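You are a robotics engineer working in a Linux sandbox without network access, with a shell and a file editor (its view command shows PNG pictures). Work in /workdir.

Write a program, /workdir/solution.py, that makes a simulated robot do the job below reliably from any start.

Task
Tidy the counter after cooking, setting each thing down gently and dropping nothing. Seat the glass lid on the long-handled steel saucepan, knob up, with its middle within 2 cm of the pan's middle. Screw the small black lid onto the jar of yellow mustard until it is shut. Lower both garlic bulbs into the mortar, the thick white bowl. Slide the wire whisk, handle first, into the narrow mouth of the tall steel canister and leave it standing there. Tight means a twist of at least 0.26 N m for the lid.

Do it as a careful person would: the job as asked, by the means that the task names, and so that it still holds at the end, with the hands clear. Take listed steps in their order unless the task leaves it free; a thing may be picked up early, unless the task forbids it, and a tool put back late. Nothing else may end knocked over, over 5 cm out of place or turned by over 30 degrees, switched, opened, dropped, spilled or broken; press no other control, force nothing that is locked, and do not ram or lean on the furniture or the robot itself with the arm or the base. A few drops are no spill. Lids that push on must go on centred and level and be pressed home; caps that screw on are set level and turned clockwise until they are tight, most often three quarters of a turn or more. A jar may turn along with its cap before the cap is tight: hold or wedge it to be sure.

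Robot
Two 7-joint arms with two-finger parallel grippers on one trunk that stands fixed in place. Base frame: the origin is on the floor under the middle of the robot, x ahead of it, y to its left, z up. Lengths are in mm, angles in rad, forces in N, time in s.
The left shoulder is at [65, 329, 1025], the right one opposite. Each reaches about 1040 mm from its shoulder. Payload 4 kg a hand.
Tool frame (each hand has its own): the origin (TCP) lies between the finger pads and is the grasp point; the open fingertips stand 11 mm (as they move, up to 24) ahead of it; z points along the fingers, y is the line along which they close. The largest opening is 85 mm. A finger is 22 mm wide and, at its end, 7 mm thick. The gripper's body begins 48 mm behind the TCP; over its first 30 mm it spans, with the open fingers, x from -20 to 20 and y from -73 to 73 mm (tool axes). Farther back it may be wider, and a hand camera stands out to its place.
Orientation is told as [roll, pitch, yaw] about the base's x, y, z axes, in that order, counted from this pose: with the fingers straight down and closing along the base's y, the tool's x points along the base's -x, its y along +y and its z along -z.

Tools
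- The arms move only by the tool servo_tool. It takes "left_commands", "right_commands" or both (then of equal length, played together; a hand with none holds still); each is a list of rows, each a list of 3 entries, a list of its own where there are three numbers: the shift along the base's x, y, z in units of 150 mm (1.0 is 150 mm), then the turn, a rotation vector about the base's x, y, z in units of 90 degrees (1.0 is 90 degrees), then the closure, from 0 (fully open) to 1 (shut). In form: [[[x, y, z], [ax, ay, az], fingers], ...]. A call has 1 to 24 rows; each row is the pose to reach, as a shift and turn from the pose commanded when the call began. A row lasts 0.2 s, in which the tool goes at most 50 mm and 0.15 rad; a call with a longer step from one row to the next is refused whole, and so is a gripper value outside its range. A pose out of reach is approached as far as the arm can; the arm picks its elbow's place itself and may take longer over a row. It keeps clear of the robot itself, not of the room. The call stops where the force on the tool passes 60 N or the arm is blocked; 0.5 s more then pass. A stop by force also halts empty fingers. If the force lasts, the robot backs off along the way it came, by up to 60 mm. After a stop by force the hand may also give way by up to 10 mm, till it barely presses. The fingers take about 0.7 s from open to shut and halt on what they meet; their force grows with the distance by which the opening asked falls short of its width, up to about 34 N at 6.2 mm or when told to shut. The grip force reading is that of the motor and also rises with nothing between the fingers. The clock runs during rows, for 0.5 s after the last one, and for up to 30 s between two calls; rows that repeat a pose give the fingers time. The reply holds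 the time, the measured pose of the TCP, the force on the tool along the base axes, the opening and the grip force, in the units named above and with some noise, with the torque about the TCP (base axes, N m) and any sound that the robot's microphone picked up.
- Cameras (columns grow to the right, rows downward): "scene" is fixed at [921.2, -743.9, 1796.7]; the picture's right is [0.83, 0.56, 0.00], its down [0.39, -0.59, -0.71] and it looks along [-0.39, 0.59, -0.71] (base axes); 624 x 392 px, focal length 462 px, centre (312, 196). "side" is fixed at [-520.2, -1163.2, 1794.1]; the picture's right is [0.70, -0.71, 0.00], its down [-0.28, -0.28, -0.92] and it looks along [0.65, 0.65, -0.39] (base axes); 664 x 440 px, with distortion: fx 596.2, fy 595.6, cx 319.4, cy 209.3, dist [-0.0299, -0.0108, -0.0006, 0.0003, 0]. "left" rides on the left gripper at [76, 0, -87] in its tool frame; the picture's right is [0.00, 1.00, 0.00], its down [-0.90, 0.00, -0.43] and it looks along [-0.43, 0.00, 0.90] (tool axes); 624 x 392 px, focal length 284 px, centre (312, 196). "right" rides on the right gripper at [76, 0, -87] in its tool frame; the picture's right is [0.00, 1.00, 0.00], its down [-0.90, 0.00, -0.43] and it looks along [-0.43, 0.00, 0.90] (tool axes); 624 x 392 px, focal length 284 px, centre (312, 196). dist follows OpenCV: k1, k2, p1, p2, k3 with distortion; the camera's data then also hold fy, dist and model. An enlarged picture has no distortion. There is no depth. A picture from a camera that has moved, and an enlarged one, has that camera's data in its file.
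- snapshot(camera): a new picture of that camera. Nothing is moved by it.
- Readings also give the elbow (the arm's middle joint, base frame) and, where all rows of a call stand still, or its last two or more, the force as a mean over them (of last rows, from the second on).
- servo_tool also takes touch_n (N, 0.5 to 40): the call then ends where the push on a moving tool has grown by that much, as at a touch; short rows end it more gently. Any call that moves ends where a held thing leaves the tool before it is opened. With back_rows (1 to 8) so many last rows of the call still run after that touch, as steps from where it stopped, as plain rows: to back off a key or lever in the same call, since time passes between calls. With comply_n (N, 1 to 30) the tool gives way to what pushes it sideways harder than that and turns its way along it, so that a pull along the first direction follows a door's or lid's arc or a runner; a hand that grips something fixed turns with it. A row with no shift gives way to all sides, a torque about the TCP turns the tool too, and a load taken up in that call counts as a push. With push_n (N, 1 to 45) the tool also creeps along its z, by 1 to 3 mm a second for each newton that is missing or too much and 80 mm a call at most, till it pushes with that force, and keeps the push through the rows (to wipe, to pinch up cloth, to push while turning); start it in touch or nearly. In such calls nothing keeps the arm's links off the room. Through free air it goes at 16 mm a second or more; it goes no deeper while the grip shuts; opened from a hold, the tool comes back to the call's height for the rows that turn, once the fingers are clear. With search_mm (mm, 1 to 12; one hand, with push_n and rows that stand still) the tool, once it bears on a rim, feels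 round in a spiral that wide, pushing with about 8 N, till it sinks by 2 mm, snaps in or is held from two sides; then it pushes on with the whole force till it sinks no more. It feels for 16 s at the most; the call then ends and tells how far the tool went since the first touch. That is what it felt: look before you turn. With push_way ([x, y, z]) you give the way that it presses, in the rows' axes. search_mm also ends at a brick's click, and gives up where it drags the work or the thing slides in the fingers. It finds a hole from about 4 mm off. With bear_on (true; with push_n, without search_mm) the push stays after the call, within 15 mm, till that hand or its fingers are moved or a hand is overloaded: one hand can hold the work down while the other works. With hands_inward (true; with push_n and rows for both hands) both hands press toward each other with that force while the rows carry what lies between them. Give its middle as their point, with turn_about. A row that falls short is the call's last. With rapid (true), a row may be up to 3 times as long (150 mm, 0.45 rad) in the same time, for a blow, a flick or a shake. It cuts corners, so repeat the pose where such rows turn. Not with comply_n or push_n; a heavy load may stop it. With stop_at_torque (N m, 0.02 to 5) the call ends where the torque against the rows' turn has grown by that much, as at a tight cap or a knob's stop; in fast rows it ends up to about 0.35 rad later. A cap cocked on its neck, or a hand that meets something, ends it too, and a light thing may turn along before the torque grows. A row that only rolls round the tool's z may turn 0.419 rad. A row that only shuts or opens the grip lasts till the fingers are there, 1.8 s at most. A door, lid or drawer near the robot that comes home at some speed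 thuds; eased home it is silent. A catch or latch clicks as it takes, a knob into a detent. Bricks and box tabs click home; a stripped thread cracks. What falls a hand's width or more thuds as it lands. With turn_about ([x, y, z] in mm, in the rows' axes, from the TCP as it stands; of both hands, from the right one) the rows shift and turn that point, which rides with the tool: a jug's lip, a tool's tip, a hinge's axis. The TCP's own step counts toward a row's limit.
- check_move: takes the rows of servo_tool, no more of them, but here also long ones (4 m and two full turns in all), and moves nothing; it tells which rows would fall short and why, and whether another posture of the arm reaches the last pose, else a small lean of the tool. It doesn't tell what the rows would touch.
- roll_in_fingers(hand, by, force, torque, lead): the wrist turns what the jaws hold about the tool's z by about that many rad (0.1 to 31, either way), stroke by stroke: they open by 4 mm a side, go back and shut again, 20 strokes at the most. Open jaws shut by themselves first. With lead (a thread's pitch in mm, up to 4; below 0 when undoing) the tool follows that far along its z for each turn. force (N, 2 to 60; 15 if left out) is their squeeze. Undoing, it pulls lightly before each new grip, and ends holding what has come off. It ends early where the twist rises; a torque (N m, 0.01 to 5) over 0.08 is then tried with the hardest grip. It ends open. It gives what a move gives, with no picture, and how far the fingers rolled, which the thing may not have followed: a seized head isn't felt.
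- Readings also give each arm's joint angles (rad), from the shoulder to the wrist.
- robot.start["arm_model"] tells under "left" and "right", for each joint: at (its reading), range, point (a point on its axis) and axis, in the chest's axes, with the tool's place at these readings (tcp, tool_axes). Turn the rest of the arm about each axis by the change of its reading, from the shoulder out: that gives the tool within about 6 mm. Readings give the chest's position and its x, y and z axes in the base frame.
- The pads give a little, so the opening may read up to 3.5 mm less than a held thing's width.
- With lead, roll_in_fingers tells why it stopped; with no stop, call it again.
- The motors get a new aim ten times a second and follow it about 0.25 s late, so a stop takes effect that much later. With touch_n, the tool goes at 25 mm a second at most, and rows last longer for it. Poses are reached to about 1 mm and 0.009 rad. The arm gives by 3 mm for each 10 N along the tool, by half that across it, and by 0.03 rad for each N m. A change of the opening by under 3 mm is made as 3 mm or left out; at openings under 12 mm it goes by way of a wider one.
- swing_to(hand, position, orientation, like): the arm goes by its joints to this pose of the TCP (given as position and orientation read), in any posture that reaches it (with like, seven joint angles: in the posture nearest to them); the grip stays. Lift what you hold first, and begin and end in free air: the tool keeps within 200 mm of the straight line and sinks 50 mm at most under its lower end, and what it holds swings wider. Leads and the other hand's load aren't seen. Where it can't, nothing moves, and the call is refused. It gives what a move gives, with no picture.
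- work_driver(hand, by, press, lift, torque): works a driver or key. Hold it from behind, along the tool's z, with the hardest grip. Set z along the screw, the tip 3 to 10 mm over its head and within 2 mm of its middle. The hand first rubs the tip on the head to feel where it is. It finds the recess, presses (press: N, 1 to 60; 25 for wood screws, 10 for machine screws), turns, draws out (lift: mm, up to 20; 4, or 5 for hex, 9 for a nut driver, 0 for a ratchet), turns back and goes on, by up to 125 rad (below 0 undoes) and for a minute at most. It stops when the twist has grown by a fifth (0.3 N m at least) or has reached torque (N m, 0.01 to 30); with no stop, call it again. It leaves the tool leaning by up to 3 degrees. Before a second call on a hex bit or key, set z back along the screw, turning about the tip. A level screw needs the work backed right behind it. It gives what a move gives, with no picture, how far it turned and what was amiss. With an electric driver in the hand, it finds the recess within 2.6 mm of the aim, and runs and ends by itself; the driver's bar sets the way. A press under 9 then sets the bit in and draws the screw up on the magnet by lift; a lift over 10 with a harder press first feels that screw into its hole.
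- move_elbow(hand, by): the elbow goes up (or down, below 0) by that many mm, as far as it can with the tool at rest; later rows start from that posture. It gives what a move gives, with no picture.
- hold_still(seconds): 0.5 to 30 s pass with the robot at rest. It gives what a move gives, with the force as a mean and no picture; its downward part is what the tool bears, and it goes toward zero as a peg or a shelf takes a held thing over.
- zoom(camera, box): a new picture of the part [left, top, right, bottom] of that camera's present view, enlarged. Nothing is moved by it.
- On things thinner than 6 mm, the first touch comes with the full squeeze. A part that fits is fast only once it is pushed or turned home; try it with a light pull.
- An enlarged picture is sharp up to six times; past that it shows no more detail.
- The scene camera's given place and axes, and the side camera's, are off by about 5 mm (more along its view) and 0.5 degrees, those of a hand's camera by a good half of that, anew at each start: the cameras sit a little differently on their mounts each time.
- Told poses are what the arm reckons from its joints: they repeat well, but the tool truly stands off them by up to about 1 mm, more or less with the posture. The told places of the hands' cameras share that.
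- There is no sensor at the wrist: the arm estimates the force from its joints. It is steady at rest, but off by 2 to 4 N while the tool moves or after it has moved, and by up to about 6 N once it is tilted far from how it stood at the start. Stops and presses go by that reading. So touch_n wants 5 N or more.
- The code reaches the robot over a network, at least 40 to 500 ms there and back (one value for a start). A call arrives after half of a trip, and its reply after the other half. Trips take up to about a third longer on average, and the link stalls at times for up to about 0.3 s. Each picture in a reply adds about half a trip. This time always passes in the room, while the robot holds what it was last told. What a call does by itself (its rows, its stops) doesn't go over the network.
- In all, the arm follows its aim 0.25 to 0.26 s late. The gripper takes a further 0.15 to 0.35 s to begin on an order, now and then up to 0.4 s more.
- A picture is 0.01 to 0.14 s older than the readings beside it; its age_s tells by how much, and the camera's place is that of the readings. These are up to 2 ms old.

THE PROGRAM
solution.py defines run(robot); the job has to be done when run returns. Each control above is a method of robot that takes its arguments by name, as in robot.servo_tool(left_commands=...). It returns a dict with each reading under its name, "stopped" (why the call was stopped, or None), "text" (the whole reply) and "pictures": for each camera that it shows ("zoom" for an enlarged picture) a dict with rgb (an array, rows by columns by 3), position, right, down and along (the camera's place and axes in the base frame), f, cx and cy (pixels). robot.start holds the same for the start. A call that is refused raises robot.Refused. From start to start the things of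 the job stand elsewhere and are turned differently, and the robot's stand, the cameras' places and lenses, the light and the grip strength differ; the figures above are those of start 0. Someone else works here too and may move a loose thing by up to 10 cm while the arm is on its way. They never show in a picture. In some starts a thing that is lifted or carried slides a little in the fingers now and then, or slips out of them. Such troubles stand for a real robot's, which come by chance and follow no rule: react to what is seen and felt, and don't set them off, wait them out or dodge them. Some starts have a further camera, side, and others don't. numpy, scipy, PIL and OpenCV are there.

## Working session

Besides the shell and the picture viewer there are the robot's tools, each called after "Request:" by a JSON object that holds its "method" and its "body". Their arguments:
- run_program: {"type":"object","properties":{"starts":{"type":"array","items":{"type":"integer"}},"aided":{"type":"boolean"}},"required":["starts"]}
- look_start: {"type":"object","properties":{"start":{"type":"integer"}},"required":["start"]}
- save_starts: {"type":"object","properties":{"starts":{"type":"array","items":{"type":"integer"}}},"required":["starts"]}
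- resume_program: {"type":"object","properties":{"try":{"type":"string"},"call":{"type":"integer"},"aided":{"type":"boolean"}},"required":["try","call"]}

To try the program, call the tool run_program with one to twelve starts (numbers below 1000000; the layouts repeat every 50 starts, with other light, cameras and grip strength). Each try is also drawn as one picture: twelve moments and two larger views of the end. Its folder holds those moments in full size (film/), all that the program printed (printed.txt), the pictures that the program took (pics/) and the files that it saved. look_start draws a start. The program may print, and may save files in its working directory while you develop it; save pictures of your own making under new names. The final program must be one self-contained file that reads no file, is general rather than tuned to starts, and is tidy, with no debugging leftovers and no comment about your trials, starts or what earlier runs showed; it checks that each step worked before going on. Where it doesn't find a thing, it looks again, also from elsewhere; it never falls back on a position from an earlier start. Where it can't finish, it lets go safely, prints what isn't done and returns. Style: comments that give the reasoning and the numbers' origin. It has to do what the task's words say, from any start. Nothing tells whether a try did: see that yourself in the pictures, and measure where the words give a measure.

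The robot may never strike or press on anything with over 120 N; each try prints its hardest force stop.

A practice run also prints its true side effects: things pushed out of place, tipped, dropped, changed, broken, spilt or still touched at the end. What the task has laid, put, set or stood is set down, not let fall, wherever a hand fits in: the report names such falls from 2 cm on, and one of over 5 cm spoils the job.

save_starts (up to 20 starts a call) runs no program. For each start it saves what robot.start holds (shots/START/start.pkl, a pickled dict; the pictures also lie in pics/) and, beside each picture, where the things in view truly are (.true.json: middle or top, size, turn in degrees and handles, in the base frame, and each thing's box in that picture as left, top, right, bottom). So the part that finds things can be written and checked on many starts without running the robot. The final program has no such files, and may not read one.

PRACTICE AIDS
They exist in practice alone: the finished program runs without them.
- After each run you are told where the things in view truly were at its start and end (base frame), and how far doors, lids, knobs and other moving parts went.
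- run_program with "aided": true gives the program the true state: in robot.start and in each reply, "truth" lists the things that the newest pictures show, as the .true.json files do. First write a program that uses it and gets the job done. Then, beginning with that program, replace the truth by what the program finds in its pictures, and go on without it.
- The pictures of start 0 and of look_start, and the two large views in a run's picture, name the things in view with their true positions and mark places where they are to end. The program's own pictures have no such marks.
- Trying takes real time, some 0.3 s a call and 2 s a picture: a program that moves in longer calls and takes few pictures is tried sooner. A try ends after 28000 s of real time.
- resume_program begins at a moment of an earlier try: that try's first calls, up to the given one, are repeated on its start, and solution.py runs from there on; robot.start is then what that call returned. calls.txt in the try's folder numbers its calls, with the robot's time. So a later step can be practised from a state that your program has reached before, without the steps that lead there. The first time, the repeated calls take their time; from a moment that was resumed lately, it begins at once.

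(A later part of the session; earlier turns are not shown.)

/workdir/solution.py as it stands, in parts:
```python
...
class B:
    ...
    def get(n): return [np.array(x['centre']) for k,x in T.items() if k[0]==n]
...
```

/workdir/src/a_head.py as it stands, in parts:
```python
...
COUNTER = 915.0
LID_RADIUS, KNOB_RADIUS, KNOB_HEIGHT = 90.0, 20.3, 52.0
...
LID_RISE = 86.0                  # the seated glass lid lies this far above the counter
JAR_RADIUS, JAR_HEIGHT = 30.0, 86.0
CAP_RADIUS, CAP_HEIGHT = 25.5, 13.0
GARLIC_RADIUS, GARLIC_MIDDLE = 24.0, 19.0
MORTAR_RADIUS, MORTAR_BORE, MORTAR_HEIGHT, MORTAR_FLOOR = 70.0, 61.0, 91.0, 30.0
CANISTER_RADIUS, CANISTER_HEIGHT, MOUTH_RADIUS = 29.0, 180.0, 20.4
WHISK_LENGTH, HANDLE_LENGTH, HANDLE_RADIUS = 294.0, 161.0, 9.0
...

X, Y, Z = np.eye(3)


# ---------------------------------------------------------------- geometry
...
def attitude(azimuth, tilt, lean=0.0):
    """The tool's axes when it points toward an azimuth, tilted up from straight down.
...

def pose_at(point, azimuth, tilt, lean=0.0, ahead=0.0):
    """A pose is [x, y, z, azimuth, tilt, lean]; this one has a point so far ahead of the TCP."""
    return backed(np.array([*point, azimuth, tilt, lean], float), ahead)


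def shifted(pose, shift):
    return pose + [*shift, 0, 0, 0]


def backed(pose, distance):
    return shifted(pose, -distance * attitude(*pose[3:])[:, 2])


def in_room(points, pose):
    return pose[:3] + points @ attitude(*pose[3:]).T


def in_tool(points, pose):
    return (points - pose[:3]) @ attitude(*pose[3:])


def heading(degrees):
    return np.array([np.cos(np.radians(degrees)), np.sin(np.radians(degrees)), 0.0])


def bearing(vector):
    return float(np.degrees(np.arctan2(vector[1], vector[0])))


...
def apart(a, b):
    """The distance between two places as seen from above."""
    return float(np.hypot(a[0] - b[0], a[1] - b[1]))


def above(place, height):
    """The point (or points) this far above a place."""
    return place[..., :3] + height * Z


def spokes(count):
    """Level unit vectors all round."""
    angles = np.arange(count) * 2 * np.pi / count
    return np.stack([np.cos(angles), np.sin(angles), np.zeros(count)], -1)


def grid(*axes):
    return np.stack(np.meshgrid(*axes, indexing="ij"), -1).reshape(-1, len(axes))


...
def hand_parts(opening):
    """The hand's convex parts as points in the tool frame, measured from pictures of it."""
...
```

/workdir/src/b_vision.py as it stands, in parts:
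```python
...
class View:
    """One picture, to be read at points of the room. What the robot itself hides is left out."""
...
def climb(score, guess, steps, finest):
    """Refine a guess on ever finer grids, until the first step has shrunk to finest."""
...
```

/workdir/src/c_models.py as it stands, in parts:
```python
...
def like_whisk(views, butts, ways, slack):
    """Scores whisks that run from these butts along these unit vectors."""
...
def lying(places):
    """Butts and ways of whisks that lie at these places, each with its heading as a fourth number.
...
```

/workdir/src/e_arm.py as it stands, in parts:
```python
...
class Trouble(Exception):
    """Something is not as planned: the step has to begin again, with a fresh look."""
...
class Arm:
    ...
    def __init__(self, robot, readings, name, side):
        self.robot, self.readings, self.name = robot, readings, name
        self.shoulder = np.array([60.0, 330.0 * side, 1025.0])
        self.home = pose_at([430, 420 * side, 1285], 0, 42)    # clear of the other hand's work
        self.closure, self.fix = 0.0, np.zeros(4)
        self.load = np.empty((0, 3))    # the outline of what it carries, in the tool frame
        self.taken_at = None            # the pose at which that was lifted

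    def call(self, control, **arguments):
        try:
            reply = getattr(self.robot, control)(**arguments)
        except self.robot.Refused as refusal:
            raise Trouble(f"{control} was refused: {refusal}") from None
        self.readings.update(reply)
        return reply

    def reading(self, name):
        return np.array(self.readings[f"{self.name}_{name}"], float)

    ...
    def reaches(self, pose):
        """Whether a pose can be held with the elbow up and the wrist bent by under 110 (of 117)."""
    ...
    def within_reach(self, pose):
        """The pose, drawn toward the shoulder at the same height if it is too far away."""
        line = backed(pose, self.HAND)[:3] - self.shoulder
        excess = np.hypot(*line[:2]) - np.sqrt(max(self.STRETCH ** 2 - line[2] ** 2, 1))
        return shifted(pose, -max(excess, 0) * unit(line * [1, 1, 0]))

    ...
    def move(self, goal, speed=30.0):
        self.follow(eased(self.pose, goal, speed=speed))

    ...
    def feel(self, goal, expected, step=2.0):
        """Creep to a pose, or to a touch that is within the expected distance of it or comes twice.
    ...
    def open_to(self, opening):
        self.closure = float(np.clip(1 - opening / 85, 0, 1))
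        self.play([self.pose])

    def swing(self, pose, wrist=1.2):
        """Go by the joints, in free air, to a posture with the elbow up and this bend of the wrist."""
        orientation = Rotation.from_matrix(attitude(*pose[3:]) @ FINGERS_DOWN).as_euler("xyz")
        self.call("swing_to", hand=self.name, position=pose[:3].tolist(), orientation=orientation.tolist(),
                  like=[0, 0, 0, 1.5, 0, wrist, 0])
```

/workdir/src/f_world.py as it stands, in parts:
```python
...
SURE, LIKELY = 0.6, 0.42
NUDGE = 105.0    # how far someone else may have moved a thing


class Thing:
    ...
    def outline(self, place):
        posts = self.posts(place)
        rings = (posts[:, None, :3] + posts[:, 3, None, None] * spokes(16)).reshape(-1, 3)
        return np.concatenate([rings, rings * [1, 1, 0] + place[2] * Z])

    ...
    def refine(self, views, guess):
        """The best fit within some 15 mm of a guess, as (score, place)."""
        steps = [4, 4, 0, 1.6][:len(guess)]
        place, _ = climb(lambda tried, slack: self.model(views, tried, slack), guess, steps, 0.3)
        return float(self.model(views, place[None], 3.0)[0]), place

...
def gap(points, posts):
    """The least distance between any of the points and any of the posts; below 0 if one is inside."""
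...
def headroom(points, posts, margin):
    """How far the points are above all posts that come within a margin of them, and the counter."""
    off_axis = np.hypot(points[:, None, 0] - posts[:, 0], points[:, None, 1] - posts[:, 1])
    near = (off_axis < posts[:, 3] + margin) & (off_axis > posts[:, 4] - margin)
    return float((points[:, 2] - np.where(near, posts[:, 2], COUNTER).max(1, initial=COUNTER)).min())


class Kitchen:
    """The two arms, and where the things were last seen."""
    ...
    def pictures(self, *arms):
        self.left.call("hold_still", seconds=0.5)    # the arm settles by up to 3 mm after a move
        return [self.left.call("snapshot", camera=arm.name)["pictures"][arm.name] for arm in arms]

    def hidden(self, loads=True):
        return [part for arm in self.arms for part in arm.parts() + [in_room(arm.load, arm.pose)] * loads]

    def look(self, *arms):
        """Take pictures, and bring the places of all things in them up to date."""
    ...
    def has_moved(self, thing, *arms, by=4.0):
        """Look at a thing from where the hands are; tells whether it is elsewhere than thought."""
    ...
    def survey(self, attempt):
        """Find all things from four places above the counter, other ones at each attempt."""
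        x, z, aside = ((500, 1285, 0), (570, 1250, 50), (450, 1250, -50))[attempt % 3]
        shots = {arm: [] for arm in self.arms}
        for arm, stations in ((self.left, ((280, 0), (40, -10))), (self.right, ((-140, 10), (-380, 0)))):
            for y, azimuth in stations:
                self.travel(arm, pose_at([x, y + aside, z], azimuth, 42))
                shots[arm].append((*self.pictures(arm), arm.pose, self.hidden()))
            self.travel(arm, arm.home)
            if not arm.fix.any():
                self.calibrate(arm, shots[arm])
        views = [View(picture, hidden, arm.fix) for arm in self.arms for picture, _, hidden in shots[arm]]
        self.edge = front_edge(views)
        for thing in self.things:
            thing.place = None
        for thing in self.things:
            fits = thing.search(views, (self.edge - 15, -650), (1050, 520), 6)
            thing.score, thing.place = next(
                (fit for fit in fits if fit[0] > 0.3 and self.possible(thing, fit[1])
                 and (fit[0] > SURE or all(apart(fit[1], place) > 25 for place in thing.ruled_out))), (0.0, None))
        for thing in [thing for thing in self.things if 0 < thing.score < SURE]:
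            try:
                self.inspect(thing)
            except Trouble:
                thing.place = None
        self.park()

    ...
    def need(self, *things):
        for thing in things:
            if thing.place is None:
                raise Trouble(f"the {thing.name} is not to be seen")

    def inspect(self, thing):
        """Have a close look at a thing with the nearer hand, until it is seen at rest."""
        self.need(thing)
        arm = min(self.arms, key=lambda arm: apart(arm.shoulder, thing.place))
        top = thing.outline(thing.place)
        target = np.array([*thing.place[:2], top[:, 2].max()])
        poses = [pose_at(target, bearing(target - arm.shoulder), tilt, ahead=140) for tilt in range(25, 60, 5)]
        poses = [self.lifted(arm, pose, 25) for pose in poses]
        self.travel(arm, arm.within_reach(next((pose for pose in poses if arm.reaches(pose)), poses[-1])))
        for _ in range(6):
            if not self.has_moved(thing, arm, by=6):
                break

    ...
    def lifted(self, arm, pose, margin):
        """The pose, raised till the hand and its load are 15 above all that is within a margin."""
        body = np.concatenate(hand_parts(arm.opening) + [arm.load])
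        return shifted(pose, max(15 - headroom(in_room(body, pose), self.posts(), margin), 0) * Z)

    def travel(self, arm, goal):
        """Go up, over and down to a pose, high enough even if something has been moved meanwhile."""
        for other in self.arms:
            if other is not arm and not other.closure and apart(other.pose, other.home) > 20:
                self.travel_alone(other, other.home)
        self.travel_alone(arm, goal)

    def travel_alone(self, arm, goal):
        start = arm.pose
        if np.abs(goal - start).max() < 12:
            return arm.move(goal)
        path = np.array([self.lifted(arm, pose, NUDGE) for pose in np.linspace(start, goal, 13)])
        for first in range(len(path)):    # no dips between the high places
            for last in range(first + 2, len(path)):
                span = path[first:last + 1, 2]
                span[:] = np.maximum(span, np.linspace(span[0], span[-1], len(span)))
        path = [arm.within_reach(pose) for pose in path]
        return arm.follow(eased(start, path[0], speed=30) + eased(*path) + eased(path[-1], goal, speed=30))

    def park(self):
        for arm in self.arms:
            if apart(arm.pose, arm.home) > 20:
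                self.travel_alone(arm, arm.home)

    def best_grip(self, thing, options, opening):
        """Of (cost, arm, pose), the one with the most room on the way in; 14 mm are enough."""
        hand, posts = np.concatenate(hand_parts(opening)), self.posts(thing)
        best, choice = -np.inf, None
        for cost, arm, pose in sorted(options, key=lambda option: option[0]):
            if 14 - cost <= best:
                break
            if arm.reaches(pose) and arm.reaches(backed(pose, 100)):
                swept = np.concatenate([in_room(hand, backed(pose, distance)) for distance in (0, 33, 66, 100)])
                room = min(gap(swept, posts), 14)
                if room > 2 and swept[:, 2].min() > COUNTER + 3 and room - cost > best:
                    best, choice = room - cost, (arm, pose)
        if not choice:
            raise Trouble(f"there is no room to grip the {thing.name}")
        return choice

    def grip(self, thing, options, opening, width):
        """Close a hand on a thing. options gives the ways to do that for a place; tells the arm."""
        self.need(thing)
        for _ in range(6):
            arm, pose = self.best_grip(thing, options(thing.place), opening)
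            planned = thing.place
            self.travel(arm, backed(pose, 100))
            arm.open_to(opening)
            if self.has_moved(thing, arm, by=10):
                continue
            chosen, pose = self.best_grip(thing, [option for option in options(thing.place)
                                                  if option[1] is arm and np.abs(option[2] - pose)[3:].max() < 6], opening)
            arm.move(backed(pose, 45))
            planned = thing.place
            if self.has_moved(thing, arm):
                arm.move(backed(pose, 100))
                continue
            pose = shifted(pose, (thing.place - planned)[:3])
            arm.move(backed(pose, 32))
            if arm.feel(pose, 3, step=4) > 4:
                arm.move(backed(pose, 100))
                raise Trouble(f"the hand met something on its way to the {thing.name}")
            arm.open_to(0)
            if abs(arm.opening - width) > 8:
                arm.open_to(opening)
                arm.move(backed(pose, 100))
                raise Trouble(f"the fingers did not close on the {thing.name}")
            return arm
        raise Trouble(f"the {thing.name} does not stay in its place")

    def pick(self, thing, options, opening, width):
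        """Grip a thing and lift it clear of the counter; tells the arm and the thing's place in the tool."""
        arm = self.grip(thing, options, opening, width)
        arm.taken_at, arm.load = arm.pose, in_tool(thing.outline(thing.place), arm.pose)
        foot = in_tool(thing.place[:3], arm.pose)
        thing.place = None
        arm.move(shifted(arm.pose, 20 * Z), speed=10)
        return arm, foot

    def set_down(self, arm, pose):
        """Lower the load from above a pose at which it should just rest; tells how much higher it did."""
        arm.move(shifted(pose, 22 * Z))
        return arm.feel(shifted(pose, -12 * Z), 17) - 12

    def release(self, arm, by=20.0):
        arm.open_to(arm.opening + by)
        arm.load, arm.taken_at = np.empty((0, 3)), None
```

```bash
cd /workdir; python3 - <<'E'
p='src/a_head.py'; s=open(p).read()
s=s.replace('''def pose_at(point, azimuth, tilt, lean=0.0, ahead=0.0):
    """A pose is [x, y, z, azimuth, tilt, lean]; this one has a point so far ahead of the TCP."""
    return backed(np.array([*point, azimuth, tilt, lean], float), ahead)
''','''def pose_at(point, azimuth, tilt, lean=0.0, held=(0, 0, 0)):
    """A pose is [x, y, z, azimuth, tilt, lean]; this one brings a point of the tool frame to a point."""
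    return np.array([*(point - attitude(azimuth, tilt, lean) @ held), azimuth, tilt, lean])
''')
open(p,'w').write(s)

p='src/e_arm.py'; s=open(p).read()
s=s.replace('''        self.taken_at = None            # the pose at which that was lifted
''','''        self.taken_at = None            # the pose at which that can be put back
        self.engaged = False            # it has a part in the present step and must stay where it is
''')
open(p,'w').write(s)

p='src/f_world.py'; s=open(p).read()
s=s.replace("tilt, ahead=140)","tilt, held=140 * Z)")
i=s.index("    def travel(self, arm, goal):"); j=s.index("        start = arm.pose\n        if np.abs(goal")
s=s[:i]+'''    def travel(self, arm, goal):
        """Go up, over and down to a pose, high enough even if something is moved meanwhile."""
        for other in self.arms:
            if other is not arm and not other.engaged and goal is not arm.home:
                self.park(other)
'''+s[j:]
i=s.index("    def park(self):"); j=s.index("    def best_grip(")
s=s[:i]+'''    def park(self, arm):
        if np.abs(arm.pose - arm.home).max() < 8:
            return
        if arm.reading("joint angles")[5] < 0:    # a wrist that is bent upward has to swing back
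            self.travel(arm, STAGE if arm is self.right else arm.home)
            arm.swing(arm.home)
        else:
            self.travel(arm, arm.home)
        arm.open_to(85)

'''+s[j:]
s=s.replace("            self.travel(arm, arm.home)\n            if not arm.fix.any():","            if not arm.fix.any():")
s=s.replace("                thing.place = None\n        self.park()\n","                thing.place = None\n")
i=s.index("    def grip(self, thing"); j=s.index("    def pick(self")
s=s[:i]+'''    def grip(self, thing, options, opening, width):
        """Close a hand on a thing and tell which. options gives the ways to grip it at a place."""
        def aimed_anew():
            alike = min((option for option in options(thing.place) if option[1] is arm),
                        key=lambda option: np.abs(option[2] - pose)[3:].sum())
            return self.best_grip(thing, [alike], opening)[1]

        self.need(thing)
        for _ in range(6):
            arm, pose = self.best_grip(thing, options(thing.place), opening)
            self.travel(arm, backed(pose, 100))
            arm.open_to(opening)
            if self.has_moved(thing, arm, by=10):
                continue
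            pose = aimed_anew()
            arm.move(backed(pose, 50))
            if self.has_moved(thing, arm):
                arm.move(backed(pose, 100))
                continue
            pose = aimed_anew()
            arm.move(backed(pose, 35))
            if arm.feel(pose, 3, step=4) > 4:
                arm.move(backed(pose, 100))
                raise Trouble(f"the hand met something on its way to the {thing.name}")
            arm.open_to(0)
            if abs(arm.opening - width) > 8:
                arm.open_to(opening)
                arm.move(backed(pose, 100))
                raise Trouble(f"the fingers did not close on the {thing.name}")
            arm.engaged = True
            return arm
        raise Trouble(f"the {thing.name} does not stay in its place")

'''+s[j:]
i=s.index("    def release(self")
s=s[:i]+'''    def release(self, arm, by, away):
        """Open the fingers by so much, and withdraw by this shift."""
        arm.open_to(arm.opening + by)
        arm.load, arm.taken_at, arm.engaged = np.empty((0, 3)), None, False
        arm.move(shifted(arm.pose, away))

    def let_go(self, arm):
        """Whatever the hand was doing: put back what it carries, open it and take it out of the way."""
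        arm.call("hold_still", seconds=0.5)
        if arm.taken_at is not None and arm.opening > 10:
            self.travel(arm, shifted(arm.taken_at, 40 * Z))
            self.set_down(arm, arm.taken_at)
        if arm.closure == 1:
            self.release(arm, 16, (backed(arm.pose, 50) - arm.pose)[:3])
        arm.engaged = False
        self.park(arm)
'''
s=s.replace("NUDGE = 105.0    # how far someone else may have moved a thing\n","""NUDGE = 105.0    # how far someone else may have moved a thing
STAGE = pose_at([620, -230, 1285], 15, 75)    # where the right wrist changes between bent down and bent up
""")
open(p,'w').write(s)
E
cat > src/g_steps.py <<'E'


# ---------------------------------------------------------------- the steps

def grips(arm, point, ahead, tilts, best_tilt, cost=0.0):
    """Ways to grip a round thing, as (cost, arm, pose); the cost is in mm of room given up for it."""
    straight = bearing(point - arm.shoulder)
    return [(cost + 0.05 * abs(aside) + 0.12 * abs(tilt - best_tilt), arm,
             pose_at(point, straight + aside, tilt, held=ahead * Z))
            for aside in range(-100, 101, 10) for tilt in tilts]


def viewpoint(arm, target, direction, distance, height):
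    """A pose that has the camera look at a target toward about this direction, or None."""
    camera = target - distance * heading(direction) + height * Z
    for aside in (0, 10, 20, 30):    # the picture is wide enough for the hand to point past it
        azimuth = direction + np.clip(bearing(camera - arm.shoulder) - direction, -aside, aside)
        pose = pose_at(camera, azimuth, 52, held=CAMERA)
        if arm.reaches(pose):
            return pose
    return None


def either(model, cover, rise):
    """A model for a vessel that may by now have its cover on."""
    return lambda views, places, slack: np.maximum(model(views, places, slack),
                                                   cover(views, above(places, rise), slack))


def seat_glass_lid(kitchen):
    lid, pan, left, right = kitchen.lid, kitchen.pan, kitchen.left, kitchen.right
    kitchen.need(pan)
    if lid.place is None:    # after a failed attempt it may lie askew on the pan
        lid.place = above(pan.place, LID_RISE)
        kitchen.inspect(lid)
    elif kitchen.spare is None:
        kitchen.spare = lid.place

    def over_pan(tilt, held, height=0.0):
        return pose_at(above(pan.place, LID_RISE + height), bearing(pan.place - left.shoulder), tilt, held=held)

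    def options(place):
        # The lid stays level only if the tilt is kept, so that has to reach the pan too, with some
        # to spare. Past 46 the pads' corners would meet the glass.
        tilts = [tilt for tilt in range(30, 46, 4) if left.reaches(shifted(over_pan(tilt, 12 * Z, 130), 50 * X))]
        return grips(left, above(place, KNOB_HEIGHT), 12, tilts + [46], 34)

    _, foot = kitchen.pick(lid, options, 66, 2 * KNOB_RADIUS)
    tilt, pan.model = left.pose[4], either(like_pan, like_lid, LID_RISE)
    # The lid hides the pan from the hand that carries it, so the other hand watches from the side.
    for _ in range(5):
        right.engaged = False
        kitchen.travel(left, left.within_reach(over_pan(tilt, foot, 60)))
        kitchen.travel(right, viewpoint(right, pan.place, 60, 260, 360))
        right.engaged = True
        if not kitchen.has_moved(pan, right, by=6):
            break
    else:
        raise Trouble("the saucepan does not stay in its place")
    rests = kitchen.set_down(left, over_pan(tilt, foot))
    if not -10 < rests < 12:
        raise Trouble("the glass lid did not come to rest on the saucepan")
    kitchen.release(left, 25, (backed(left.pose, 100) - left.pose)[:3])
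    middle = pan.place
    score, place = lid.refine(kitchen.look(left, right), above(middle, LID_RISE))
    right.engaged = False
    if score < SURE or apart(place, middle) > 10:    # half of what the task allows
        raise Trouble("the glass lid is not seated")
    kitchen.things.remove(lid)
    pan.shape += [(radius, LID_RISE + height, bore) for radius, height, bore in lid.shape]


def garlic_grips(kitchen, destination):
    """Ways to grip a bulb, preferring the arm that needs to stretch less at the destination."""
    def options(place):
        # With the bulb's middle 14 ahead of the TCP, the fingertips stay 6 above the counter.
        return [option for arm in kitchen.arms if apart(arm.shoulder, destination) < 1000
                for option in grips(arm, above(place, GARLIC_MIDDLE), 14, range(0, 56, 5), 30,
                                    0.05 * max(apart(arm.shoulder, destination) - 780, 0))]
    return options


HOLD_TILT, HOLD_HEIGHT, HOLD_OPENING = 75, 42, 80    # so the holding hand is 10 clear of the counter
STROKE = 41    # half a stroke of the screwing hand; within it the two hands stay 10 apart


def jar_hold(place, azimuth):
    return pose_at(above(place, HOLD_HEIGHT), azimuth, HOLD_TILT, held=8 * Z)


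def plan_hold(kitchen):
    """From where to hold the jar and where to slide it for the left hand, which reaches only so far
    when it points straight down. Tells the azimuth, that shift, and the hand's way as points."""
    jar, left, right = kitchen.jar, kitchen.left, kitchen.right
    fixed = kitchen.posts(jar, kitchen.cap, *kitchen.bulbs)
    bulbs = [bulb.posts(bulb.place) for bulb in kitchen.bulbs if bulb.place is not None]
    waiting = np.array([[*above(kitchen.spare, 400), 80, 0]])    # the left hand, with the black lid
    hand = np.concatenate(hand_parts(HOLD_OPENING))
    screwing = np.concatenate([radius * spokes(24) + height * Z for radius, height in ((47, 79), (52, 92), (72, 122))])
    spots = []
    for shift in grid(*[np.arange(-144, 145, 12.0)] * 2, [0]):
        spot = jar.place + shift
        if spot[0] > kitchen.edge + 60 and left.reaches(pose_at(above(spot, 150), 0, 0)):
            track = np.concatenate([jar.outline(jar.place + part * shift) for part in (0.4, 0.7, 1)] + [spot + screwing])
            room = min(gap(track, fixed), 10)
            if room > 2:
                spots.append((0.04 * np.linalg.norm(shift) - room, shift, track))
    plans = []
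    for cost, shift, track in sorted(spots, key=lambda spot: spot[0])[:12]:
        for azimuth in range(-20, 71, 5):
            hold = jar_hold(jar.place, azimuth)
            poses = [backed(hold, distance) for distance in (100, 50, 0)] + [shifted(hold, shift / 2), shifted(hold, shift)]
            if all(right.reaches(pose) for pose in poses):
                way = np.concatenate([in_room(hand, pose) for pose in poses])
                room = min(gap(way, np.concatenate([fixed, waiting])), 14)
                way = np.concatenate([way, track])
                rooms = np.array([gap(way, posts) for posts in bulbs])
                in_the_way = rooms < 7    # moving a bulb aside is worth 10 mm of room
                if room > 4:
                    plans.append((cost + 0.03 * abs(azimuth - 25) + 10 * in_the_way.sum()
                                  - rooms[~in_the_way].min(initial=room), azimuth, shift, way))
    if not plans:
        raise Trouble("there is no room to hold the jar")
    return min(plans, key=lambda plan: plan[0])[1:]


def set_aside(kitchen, bulb, way):
    """Move a bulb out of the holding hand's way, to where the glass lid lay."""
    others = kitchen.posts(bulb)
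    spots = [spot for spot in kitchen.spare + grid(*[np.arange(-60, 61, 15.0)] * 2, [0]) if spot[0] > kitchen.edge + 60]
    spot = max(spots, key=lambda spot: min(gap(way, bulb.posts(spot)), 30)
               + gap(spot + 45 * spokes(12), others) - 0.05 * apart(spot, kitchen.spare))
    arm, foot = kitchen.pick(bulb, garlic_grips(kitchen, spot), 68, 2 * GARLIC_RADIUS)
    options = grips(arm, above(spot, GARLIC_MIDDLE), 14, range(0, 56, 5), arm.pose[4])
    pose = kitchen.best_grip(bulb, options, 68)[1]
    kitchen.travel(arm, shifted(pose, 30 * Z))
    kitchen.set_down(arm, pose)
    kitchen.release(arm, 16, (backed(pose, 100) - pose)[:3])
    bulb.place = spot
    kitchen.has_moved(bulb, arm)


def close_jar(kitchen):
    jar, cap, left, right = kitchen.jar, kitchen.cap, kitchen.left, kitchen.right
    kitchen.inspect(jar)
    for _ in range(4):
        azimuth, shift, way = plan_hold(kitchen)
        in_the_way = [bulb for bulb in kitchen.bulbs if bulb.place is not None and gap(way, bulb.posts(bulb.place)) < 7]
        if not in_the_way:
            break
        set_aside(kitchen, in_the_way[0], way)
    kitchen.park(right)
    right.swing(STAGE, wrist=-0.8)
    right.engaged = True

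    # The black lid lies where the holding hand comes in, so it is picked up first.
    def options(place):
        # With the TCP 23 up, the closed fingertips end 1.5 above the counter.
        return grips(left, above(place, 23), 0, [0], 0)

    _, foot = kitchen.pick(cap, options, 68, 2 * CAP_RADIUS)
    left.taken_at = pose_at(kitchen.spare, 45, 0, held=foot)
    kitchen.travel(left, kitchen.lifted(left, left.taken_at, 20))
    jar.model = either(like_jar, like_cap, CAP_RISE)
    kitchen.grip(jar, lambda place: [(0, right, jar_hold(place, azimuth))], HOLD_OPENING, 2 * JAR_RADIUS)
    home = right.pose
    right.move(shifted(home, shift), speed=10)
    jar.place = jar.place + shift
    try:
        screw_on(kitchen, azimuth, foot)
    finally:
        kitchen.let_go(left)
        right.move(home, speed=10)
        jar.place = jar.place - shift
        kitchen.release(right, 20, (backed(home, 80) - home)[:3])
    kitchen.things.remove(cap)


def screw_on(kitchen, azimuth, foot):
    jar, left, right = kitchen.jar, kitchen.left, kitchen.right

    def over_jar(height, held=foot, aside=STROKE):
        return pose_at(above(jar.place, CAP_RISE + height), azimuth + aside, 0, held=held)

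    kitchen.look(right)
    high = left.within_reach(over_jar(115))
    left.move(shifted(left.pose, (high - left.pose)[2] * Z))
    left.move(high)
    kitchen.look(left)
    left.move(over_jar(60))
    kitchen.look(left)
    rests = kitchen.set_down(left, over_jar(0))
    left.taken_at = None
    rolled = 0.0
    for _ in range(3):
        reply = left.call("roll_in_fingers", hand=left.name, by=7.5, force=30, torque=0.42, lead=4)
        rolled += reply["fingers rolled"]
        if reply["stopped"]:
            break
    left.load = np.empty((0, 3))
    kitchen.look(right)
    kitchen.release(left, 0, 60 * Z)
    kitchen.look(right)
    if rolled < 3.5:
        raise Trouble("the black lid jammed")


def release_pose(kitchen, arm, middle, inside):
    """The pose at which a bulb is let go lowest in the mortar, given the offsets of those inside."""
    mortar = kitchen.mortar
    hand = np.concatenate(hand_parts(2 * GARLIC_RADIUS + 10))[::2]
    posts = kitchen.posts()
    posts = posts[np.hypot(*(posts[:, :2] - mortar.place[:2]).T) < 330]
    floor, choices = MORTAR_FLOOR + GARLIC_MIDDLE, []
    for aside, tilt, along, across in grid([-16, 0, 16], range(20, 61, 5), range(-26, 27, 4), [-14, 0, 14]):
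        azimuth = bearing(mortar.place - arm.shoulder) + aside
        offset = along * heading(azimuth) + across * heading(azimuth + 90)
        if np.linalg.norm(offset) > 27:    # the flat of the floor ends there
            continue
        pose = pose_at(above(mortar.place + offset, floor), azimuth, tilt, held=middle)
        if not arm.reaches(pose) or not arm.reaches(shifted(pose, 75 * Z - 15 * heading(azimuth))):
            continue
        on_top = max([np.sqrt(max(46 ** 2 - apart(offset, other) ** 2, 0)) for other in inside], default=0)
        fall = max(on_top, 3 - headroom(in_room(hand, pose), posts, 3))
        # The first bulb goes to the far side, which leaves the near one to the second.
        choices.append((fall + 0.02 * abs(aside) + 0.05 * abs(tilt - arm.pose[4]) - (0 if inside else 0.5 * along),
                        shifted(pose, fall * Z)))
    if not choices:
        raise Trouble("the mortar is out of reach")
    return min(choices, key=lambda choice: choice[0])[1]


def bulbs_inside(kitchen, views):
    """The offsets from the mortar's middle of the bulbs that are seen in it."""
    floor, found = above(kitchen.mortar.place, MORTAR_FLOOR), []
    for score, place in sorted((kitchen.bulbs[0].refine(views, floor + 22 * spoke) for spoke in spokes(6)),
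                               key=lambda fit: -fit[0]):
        if score > 0.3 and apart(place, floor) < 42 and all(apart(place - floor, other) > 30 for other in found):
            found.append(place - floor)
    return found


def stow_garlic(kitchen):
    mortar, inside = kitchen.mortar, []
    kitchen.need(mortar)
    for bulb in [bulb for bulb in kitchen.bulbs if bulb in kitchen.things]:
        arm, _ = kitchen.pick(bulb, garlic_grips(kitchen, mortar.place), 68, 2 * GARLIC_RADIUS)
        middle = 14 * Z
        for _ in range(5):
            pose = release_pose(kitchen, arm, middle, inside)
            # From just before the rim, the camera sees past the bulb in the hand into the mortar.
            before = pose_at(above(mortar.place, 135) - 85 * heading(pose[3]), *pose[3:], held=middle)
            kitchen.travel(arm, kitchen.lifted(arm, before, 15))
            if kitchen.has_moved(mortar, arm, by=8):
                continue
            pose = release_pose(kitchen, arm, middle, inside)
            arm.move(arm.within_reach(kitchen.lifted(arm, shifted(pose, 40 * Z), 40)))
            planned = mortar.place
            if not kitchen.has_moved(mortar, arm):
                break
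        else:
            raise Trouble("the mortar does not stay in its place")
        pose = shifted(pose, mortar.place - planned)
        arm.move(shifted(pose, 35 * Z), speed=15)
        arm.feel(shifted(pose, -2 * Z), 8)
        kitchen.release(arm, 10, 50 * Z)
        kitchen.travel(arm, kitchen.lifted(arm, before, 15))
        inside = bulbs_inside(kitchen, kitchen.look(arm)) or [in_room(middle, pose) - mortar.place]
        kitchen.things.remove(bulb)


WIRE_GRIP = 212.0    # from the butt: the wires are 36 wide there and stay out of the canister


def hanging_whisk(views, pose, way):
    """The held whisk as (score, butt, way) in the tool frame, given the way it had when gripped."""
    def whisks(rows):
        # It can sag and swivel between the pads (in degrees) and slide along and across them.
        ways = Rotation.from_euler("yz", rows[:, :2], degrees=True).apply(way)
        return (10 + rows[:, 3:]) * Z - (WIRE_GRIP + rows[:, 2:3]) * ways, ways

    def score(rows, slack):
        butts, ways = whisks(rows)
        return like_whisk(views, in_room(butts, pose), ways @ attitude(*pose[3:]).T, max(3 * slack, 1.5))

    coarse = grid(np.arange(-30, 30.1, 1.5), np.arange(-9, 9.1, 1.5), [-16, -8, 0, 8, 16], [-10, -5, 0, 5, 10])
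    best, value = climb(score, coarse[np.argmax(score(coarse, 1.5))], [1, 1, 4, 2.5], 0.1)
    return (value, *[part[0] for part in whisks(best[None])])


def sheathe_whisk(kitchen):
    whisk, canister, left, right = kitchen.whisk, kitchen.canister, kitchen.left, kitchen.right
    kitchen.need(canister, whisk)
    lay = []

    def options(place):
        butt, way = lying(place)
        lay[:] = butt, way
        point = np.array([*(butt + WIRE_GRIP * way)[:2], COUNTER + 21])
        return [(0.12 * abs(tilt - 10) + 0.3 * abs(lean), right, pose_at(point, place[3], tilt, lean, held=10 * Z))
                for tilt in range(-30, 46, 5) for lean in (-16, -8, 0, 8, 16)]

    kitchen.pick(whisk, options, 62, 36)
    way = lay[1] @ attitude(*right.taken_at[3:])
    butt = 10 * Z - WIRE_GRIP * way

    def upright(height):
        """The pose that has the whisk plumb, with its butt this high over the canister's foot."""
        tilt, lean = np.degrees(np.arctan2(way[0], -way[2])), np.degrees(np.arcsin(way[1]))
        return pose_at(above(canister.place, height), azimuth, tilt, -lean, held=butt)

    for azimuth in range(20, 95, 5):
        if all(right.reaches(backed(upright(height), back)) for height in (0, 220) for back in (-40, 110)):
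            break
    else:
        raise Trouble("the canister is out of reach")
    kitchen.travel(right, upright(CANISTER_HEIGHT + 30))
    for _ in range(3):
        views = []
        for direction in (-35, -80):
            kitchen.travel(left, viewpoint(left, canister.place, direction, 240, 450))
            views += [View(picture, kitchen.hidden(False), left.fix) for picture in kitchen.pictures(left)]
        views += [View(picture, kitchen.hidden(False), right.fix) for picture in kitchen.pictures(right)]
        kitchen.track(canister, views)
        score, butt, way = hanging_whisk(views, right.pose, way)
        left.engaged = True
        right.move(upright(CANISTER_HEIGHT + 20))
        break
    kitchen.pictures(left)
    if right.feel(upright(CANISTER_HEIGHT - 30), 0, step=3):
        raise Trouble("the whisk missed the mouth")
    right.move(upright(30), speed=12)
    right.feel(upright(-12), 24)
    kitchen.release(right, 85, (backed(right.pose, 80) - right.pose)[:3])
    kitchen.pictures(left, right)
    left.engaged = False
    kitchen.things.remove(whisk)
    canister.shape.append((70, WHISK_LENGTH + 10, 0))


STEPS = ((seat_glass_lid, "the glass lid is not on the saucepan"),
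         (close_jar, "the mustard jar is not shut"),
         (stow_garlic, "the garlic is not all in the mortar"),
         (sheathe_whisk, "the whisk does not stand in the canister"))


def run(robot):
    kitchen, surveys, undone = Kitchen(robot), 0, []
    for arm in kitchen.arms:    # the starting posture is close to a joint's limit
        arm.swing(arm.home)
    fresh = False
    for step, failure in STEPS:
        for _ in range(2):
            try:
                if not fresh:
                    kitchen.survey(surveys)
                    surveys, fresh = surveys + 1, True
                step(kitchen)
                break
            except Trouble as trouble:
                print(f"Trying again: {trouble}.")
                fresh = False
                for arm in kitchen.arms:
                    kitchen.let_go(arm)
        else:
            undone.append(failure)
    for arm in kitchen.arms:
        kitchen.park(arm)
    print("Not done: " + "; ".join(undone) + "." if undone else "All done.")
E
python3 - <<'E'
p='/workdir/src/a_head.py'; s=open(p).read()
s=s.replace("CAP_RADIUS, CAP_HEIGHT = 25.5, 13.0\n","CAP_RADIUS, CAP_HEIGHT = 25.5, 13.0\nCAP_RISE = 79.0                  # the black lid on the jar's neck, before it is screwed down by 3\n")
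s=s.replace("X, Y, Z = np.eye(3)\n","X, Y, Z = np.eye(3)\nCAMERA = np.array([76.0, 0.0, -87.0])    # in the tool frame\n")
open(p,'w').write(s)
p='/workdir/src/f_world.py'; s=open(p).read()
s=s.replace("swept[:, 2].min() > COUNTER + 3","swept[:, 2].min() > COUNTER + 2")
open(p,'w').write(s)
E
cat > dev/wrap.py <<'E'


# ======== development wrapper (not part of the final program)
import pickle as _pk, traceback as _tb, sys as _sys, time as _time
_LOG = open('log.txt', 'w'); _DATA = []; _N = [0]; _T = {}
def _log(*a): print(*a, file=_LOG, flush=True)
def _f(v, d=0): return '[' + ' '.join(f'{x:.{d}f}' for x in np.ravel(v)) + ']'
_NAMES = {'glass lid': 'saucepan lid', 'saucepan': 'saucepan', 'black lid': 'lid', 'jar': 'mustard jar', 'garlic': 'garlic bulb', 'mortar': 'mortar', 'whisk': 'whisk', 'canister': 'steel canister'}
def _where():
    names = [f.name for f in _tb.extract_stack() if f.name not in ('call', '_call', '_where', '<module>', 'run', '_run', 'play', 'follow', '<listcomp>', '_w') and f.filename == _where.__code__.co_filename]
    return '>'.join(names[-4:])
_call0 = Arm.call
def _call(self, control, **kw):
    r = _call0(self, control, **kw); _N[0] += 1
    if control == 'snapshot':
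        t = r.get('truth'); t = (t['things'] if isinstance(t, dict) else t) or []
        _T.clear()
        for x in t: _T.setdefault(x['name'], []).append(x)
        K = _K[0]; p = r['pictures'][kw['camera']]
        _DATA.append(dict(n=_N[0], cam=kw['camera'], where=_where(), truth=t, pic={k: v for k, v in p.items() if k != 'rgb'},
                          arms={a.name: dict(pose=a.pose, opening=a.opening, elbow=a.reading('elbow'), fix=a.fix, load=a.load) for a in K.arms},
                          places={th.name + str(i): th.place for i, th in enumerate(K.things)}))
        held = [(x['name'], _f(in_tool(np.array(x['centre']), a.pose)), x['tilt']) for a in K.arms if len(a.load) for x in t if x['name'] in _NAMES.values() and np.linalg.norm(np.array(x['centre']) - a.pose[:3]) < 80]
        _log(_N[0], 'PIC', kw['camera'], _where(), held or '')
    elif control != 'hold_still':
        a = self
        _log(_N[0], f"t{r.get('clock'):.0f}", a.name[0].upper(), control[:5], _where(), _f(a.pose, 1), f'w{a.opening:.1f}', 'F' + _f(a.reading('wrist_force')), 'q' + _f(a.reading('joint angles'), 1),
             ('STOP ' + str(r['stopped'])[:90]) if r.get('stopped') else '', r.get('fingers rolled', ''), r.get('sound', '') or r.get('sounds', ''))
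    return r
Arm.call = _call
_K = []
_init0 = Kitchen.__init__
def _init(self, robot): _init0(self, robot); _K.append(self)
Kitchen.__init__ = _init
def _state(k):
    out = []
    for th in k.things:
        if th.score and th.place is not None:
            e = ''
            if _NAMES.get(th.name) in _T:
                e = _f(min((th.place[:2] - np.array(x['centre'][:2]) + ([0, 83] if th.name == 'saucepan' else 0) for x in _T[_NAMES[th.name]]), key=np.linalg.norm), 1)
            out.append(f'{th.name}{_f(np.delete(th.place, 2))}{th.score:.2f}{e}')
    _log('      ', ' '.join(out))
def _after(cls, name, fn):
    f0 = getattr(cls, name) if cls else globals()[name]
    def _w(*a, **k):
        r = f0(*a, **k); fn(r, *a); return r
    setattr(cls, name, _w) if cls else globals().__setitem__(name, _w)
_after(Kitchen, 'look', lambda r, k, *a: _state(k))
_after(Kitchen, 'survey', lambda r, k, *a: _log('   SURVEY edge', k.edge, [(th.name, None if th.place is None else _f(th.place), round(th.score, 2)) for th in k.things]))
_after(Kitchen, 'set_down', lambda r, *a: _log('   rests', round(r, 1)))
for _n, _fn in dict(plan_hold=lambda r, *a: _log('   HOLD', r[0], _f(r[1])), bulbs_inside=lambda r, *a: _log('   inside', [_f(x) for x in r], [x['centre'] for x in _T.get('garlic bulb', [])], [x['centre'] for x in _T.get('mortar', [])]),
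                    hanging_whisk=lambda r, v, pose, *a: _log('   WHISK', round(r[0], 2), _f(r[1], 1), _f(r[2], 3), 'centre', _f(in_room(r[1] + 147 * r[2], pose), 1), [(x['centre'], x['tilt']) for x in _T.get('whisk', [])])).items():
    if _n in globals(): _after(None, _n, _fn)
_t0 = Trouble.__init__
def _ti(self, *a): _t0(self, *a); _log('   TROUBLE', a, _where())
Trouble.__init__ = _ti
_run = run
def run(robot):
    try: _run(robot)
    except Exception: _log(_tb.format_exc()); print(_tb.format_exc()[-600:])
    finally: _pk.dump(_DATA, open('data.pkl', 'wb')); _log('cpu', _time.process_time())
E
cat > build.sh <<'E'
#!/bin/bash
cd /workdir
cat src/[a-z]_*.py > /tmp/final.py
if [ "$1" = final ]; then cp /tmp/final.py solution.py; else cat /tmp/final.py dev/wrap.py > solution.py; fi
python3 -m pyflakes /tmp/final.py 2>/dev/null; python3 -c "import ast;ast.parse(open('solution.py').read())"; wc -l /tmp/final.py
E
chmod +x build.sh; ./build.sh
```

```text
1253 /tmp/final.py
```

Request:
{"method": "run_program", "body": {"starts": [0], "aided": true}}

```text
start 0: the program ran to its end; ended at 908 s after 415 calls; force stops 0; side effects: none; picture: runs/015_start0/film.png
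truly, at the start (base frame, mm): saucepan lid middle [590.0, 260.0, 944.0], turned -90.0 degrees; saucepan middle [770.0, 253.0, 964.0], turned 90.0 degrees; mustard jar middle [650.0, 90.0, 958.0], turned -90.0 degrees; garlic bulb middle [612.0, -89.0, 937.0], turned 70.0 degrees; mortar middle [860.0, -37.0, 960.0], turned 80.0 degrees; garlic bulb middle [735.0, -89.0, 937.0], turned -164.0 degrees; whisk middle [698.0, -173.0, 932.0], turned 101.0 degrees; steel canister middle [620.0, -462.0, 1005.0], turned -55.0 degrees; lid middle [550.0, 60.0, 921.0], turned -90.0 degrees; toaster cancel button middle [725.0, -330.0, 953.0], slid to -0.0 (shut 0.0, open 2.0); toaster browning dial middle [722.0, -390.0, 953.0], turned to 100.0 degrees (shut 0.0, open 250.0); sponge middle [650.0, -570.0, 931.0]
truly, at the end (base frame, mm): saucepan lid middle [772.0, 170.0, 1030.0], turned -95.0 degrees; saucepan middle [770.0, 253.0, 964.0], turned 90.0 degrees; mustard jar middle [650.0, 90.0, 958.0], turned -90.0 degrees; garlic bulb middle [612.0, -89.0, 937.0], turned 65.0 degrees; mortar middle [860.0, -37.0, 960.0], turned 80.0 degrees; garlic bulb middle [736.0, -90.0, 937.0], turned -164.0 degrees; whisk middle [621.0, -462.0, 1066.0], turned 178.0 degrees; steel canister middle [620.0, -462.0, 1005.0], turned -55.0 degrees; lid middle [590.0, 260.0, 921.0], turned 37.0 degrees; toaster browning dial middle [722.0, -390.0, 953.0], turned to 100.0 degrees (shut 0.0, open 250.0); sponge middle [650.0, -570.0, 931.0]
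truly, parts that move: toaster cancel button slides from 0 (shut) to 2 (open) mm: -0 at the start, -0 to -0 on the way, -0 at the end; toaster browning dial turns from 0 (shut) to 250 (open) degrees: 100 at the start, 100 to 100 on the way, 100 at the end; toaster lever slides from 0 (shut) to 76 (open) mm: -0 at the start, -0 to -0 on the way, -0 at the end; top counter drawer slides from 0 (shut) to 495 (open) mm: 0 at the start, 0 to 0 on the way, 0 at the end; front right burner knob turns from 0 (shut) to 270 (open) degrees: 0 at the start, 0 to 0 on the way, 0 at the end; second counter drawer slides from 0 (shut) to 495 (open) mm: 0 at the start, 0 to 0 on the way, 0 at the end
Trying again: the glass lid is not seated.
Trying again: the glass lid is not seated.
Trying again: the jar is not where it seemed to be.
Trying again: the jar is not where it seemed to be.
Trying again: the mortar is not where it seemed to be.
Trying again: the mortar is not where it seemed to be.
Not done: the glass lid is not on the saucepan; the mustard jar is not shut; the garlic is not all in the mortar.
```

```bash
cd /workdir; L=runs/015_start0/log.txt; wc -l $L; grep -v " servo " $L | cut -c1-260 | head -75
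```

```text
398 runs/015_start0/log.txt
1 t7 L swing swing [429.6 420.2 1284.6 -0.1 42.3 -0.1] w85.0 F[-0 1 -2] q[0.1 -0.3 0.3 1.6 -0.1 1.1 0.3]   
2 t16 R swing swing [429.7 -420.2 1284.7 0.2 42.0 0.1] w85.0 F[-0 -2 -2] q[-0.1 -0.3 0.3 1.6 -0.2 1.2 0.4]   
5 PIC left survey>pictures 
8 PIC left survey>pictures 
13 PIC right survey>pictures 
16 PIC right survey>pictures 
19 PIC right inspect>has_moved>look>pictures 
       black lid[552 60]0.65[1.5 0.5] jar[652 85]0.53[1.5 -5.0] whisk[701 -172 1]0.88[3.2 1.2] garlic[737 -88]1.09[1.8 0.8] garlic[613 -90]0.95[0.8 -1.2]
   SURVEY edge 498.0 [('toaster', '[870 -360 915]', 0.0), ('glass lid', '[590 260 915]', 0.0), ('saucepan', '[770 170 915]', 0.0), ('canister', '[620 -462 915]', 0.0), ('black lid', '[552 60 915]', 0.65), ('jar', '[652 85 915]', 0.53), ('mortar', '[862 -35 915
25 PIC left grip>has_moved>look>pictures 
       glass lid[589 261]0.91[-0.8 1.0] black lid[550 60]0.74[0.2 0.2] jar[648 94]0.63[-2.0 3.5]
28 PIC left grip>has_moved>look>pictures 
       glass lid[590 260]0.95[-0.2 0.2] black lid[550 60]0.63[0.2 -0.5] jar[648 90]0.58[-2.2 -0.5]
36 PIC right seat_glass_lid>has_moved>look>pictures [('saucepan lid', '[-15 -0 33]', 1)]
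       saucepan[772 171]0.62[2.2 1.0] jar[652 90]0.79[1.8 0.2] mortar[862 -38]0.78[2.5 -0.8] garlic[736 -88]1.22[1.5 0.5]
   rests 4.8
42 PIC left seat_glass_lid>look>pictures 
43 PIC right seat_glass_lid>look>pictures 
       saucepan[778 180]0.53[7.8 10.5] jar[652 90]0.79[1.5 -0.2] mortar[861 -38]0.76[1.2 -1.0] whisk[697 -168 1]0.42[-1.0 5.0] garlic[734 -89]0.90[-1.2 0.2] garlic[618 -85]0.59[5.5 3.8]
   TROUBLE ('the glass lid is not seated',) seat_glass_lid>_ti
52 PIC left survey>pictures 
55 PIC left survey>pictures 
60 PIC right survey>pictures 
63 PIC right survey>pictures 
68 PIC left inspect>has_moved>look>pictures 
       saucepan[770 171]0.77[0.0 1.0] mortar[862 -39]0.80[2.0 -2.0] garlic[734 -86]0.67[-1.2 2.8] garlic[616 -87]0.68[4.2 2.2]
70 PIC left inspect>has_moved>look>pictures 
       saucepan[770 171]0.79[0.2 1.2] mortar[861 -38]0.82[1.2 -1.5] garlic[734 -86]0.65[-1.2 2.8] garlic[616 -87]0.64[4.5 2.2]
73 PIC left inspect>has_moved>look>pictures 
       black lid[550 61]0.68[0.0 0.8]
75 PIC left inspect>has_moved>look>pictures 
       black lid[550 61]0.68[0.0 1.0]
   TROUBLE ('the whisk is not where it seemed to be',) survey>inspect>has_moved>_ti
   SURVEY edge 495.0 [('toaster', '[868 -360 915]', 0.0), ('glass lid', None, 0.0), ('saucepan', '[770 171 915]', 0.0), ('canister', '[620 -462 915]', 0.0), ('black lid', '[550 61 915]', 0.68), ('jar', '[651 90 915]', 0.0), ('mortar', '[861 -38 915]', 0.0), ('
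78 PIC left inspect>has_moved>look>pictures 
       glass lid[770 172]0.74[-1.2 0.5] saucepan[770 172]0.74[-0.2 1.5] jar[650 92]0.74[-0.5 1.5] mortar[860 -38]0.86[-0.5 -1.2] garlic[734 -88]0.77[-1.2 1.5] garlic[610 -88]0.59[-2.2 1.0]
82 PIC left grip>has_moved>look>pictures 
       glass lid[770 171]0.84[-1.0 0.2] saucepan[770 171]0.84[0.0 1.2] mortar[860 -38]0.78[0.5 -1.2] garlic[734 -88]0.67[-1.5 0.8] garlic[612 -86]0.53[-0.2 2.8]
85 PIC left grip>has_moved>look>pictures 
       glass lid[770 171]0.81[-0.5 0.0] saucepan[770 171]0.81[0.5 1.0] mortar[862 -39]0.71[1.8 -1.8] garlic[734 -88]0.69[-1.2 1.5] garlic[616 -84]0.96[4.5 5.0]
93 PIC right seat_glass_lid>has_moved>look>pictures [('saucepan lid', '[-12 0 31]', 0)]
       saucepan[772 171]0.64[2.5 0.8] jar[652 90]0.82[1.8 -0.5] mortar[863 -39]0.78[3.2 -1.8] garlic[736 -88]1.21[1.0 0.8]
   rests 1.8
99 PIC left seat_glass_lid>look>pictures 
100 PIC right seat_glass_lid>look>pictures 
       saucepan[778 179]0.51[7.5 8.8] jar[652 90]0.85[1.8 -0.2] mortar[862 -38]0.74[1.8 -1.0] garlic[734 -89]0.94[-1.0 0.2] garlic[616 -87]0.55[4.0 2.0]
   TROUBLE ('the glass lid is not seated',) seat_glass_lid>_ti
109 PIC left survey>pictures 
112 PIC left survey>pictures 
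117 PIC right survey>pictures 
120 PIC right survey>pictures 
125 PIC left inspect>has_moved>look>pictures 
       garlic[617 -85]0.58[5.0 4.0] garlic[733 -89]0.63[-2.0 0.2]
127 PIC left inspect>has_moved>look>pictures 
       garlic[617 -85]0.58[5.0 4.0] garlic[733 -88]0.65[-2.2 0.5]
   TROUBLE ('the toaster is not where it seemed to be',) survey>inspect>has_moved>_ti
133 PIC right inspect>has_moved>look>pictures 
       garlic[735 -90]0.93[-0.2 -1.0]
135 PIC right inspect>has_moved>look>pictures 
       garlic[735 -90]0.94[-0.2 -1.0]
   TROUBLE ('the saucepan is not where it seemed to be',) survey>inspect>has_moved>_ti
141 PIC left inspect>has_moved>look>pictures 
       
143 PIC left inspect>has_moved>look>pictures 
       
   TROUBLE ('the whisk is not where it seemed to be',) survey>inspect>has_moved>_ti
   SURVEY edge 474.0 [('toaster', None, 0.0), ('glass lid', None, 0.0), ('saucepan', None, 0.0), ('canister', '[621 -463 915]', 0.0), ('black lid', '[549 60 915]', 0.0), ('jar', '[650 90 915]', 0.0), ('mortar', None, 0.0), ('whisk', None, 0.0), ('garlic', '[61
146 PIC left inspect>has_moved>look>pictures 
       black lid[551 61]0.91[0.8 0.8] jar[650 90]1.02[-0.2 0.5] garlic[610 -89]0.74[-1.8 0.0] garlic[734 -88]0.89[-0.5 0.5]
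   HOLD 25 [-12 0 0]
147 t325 R swing close_jar>swing [619.6 -229.6 1284.9 14.8 74.9 0.2] w85.0 F[2 -6 1] q[1.1 -0.2 0.9 1.9 -0.5 0.0 0.6]   
151 PIC left grip>has_moved>look>pictures 
       black lid[550 61]0.83[-0.2 1.2] jar[650 92]0.57[0.2 1.8]
154 PIC left grip>has_moved>look>pictures 
       black lid[550 61]0.81[-0.5 0.8]
```

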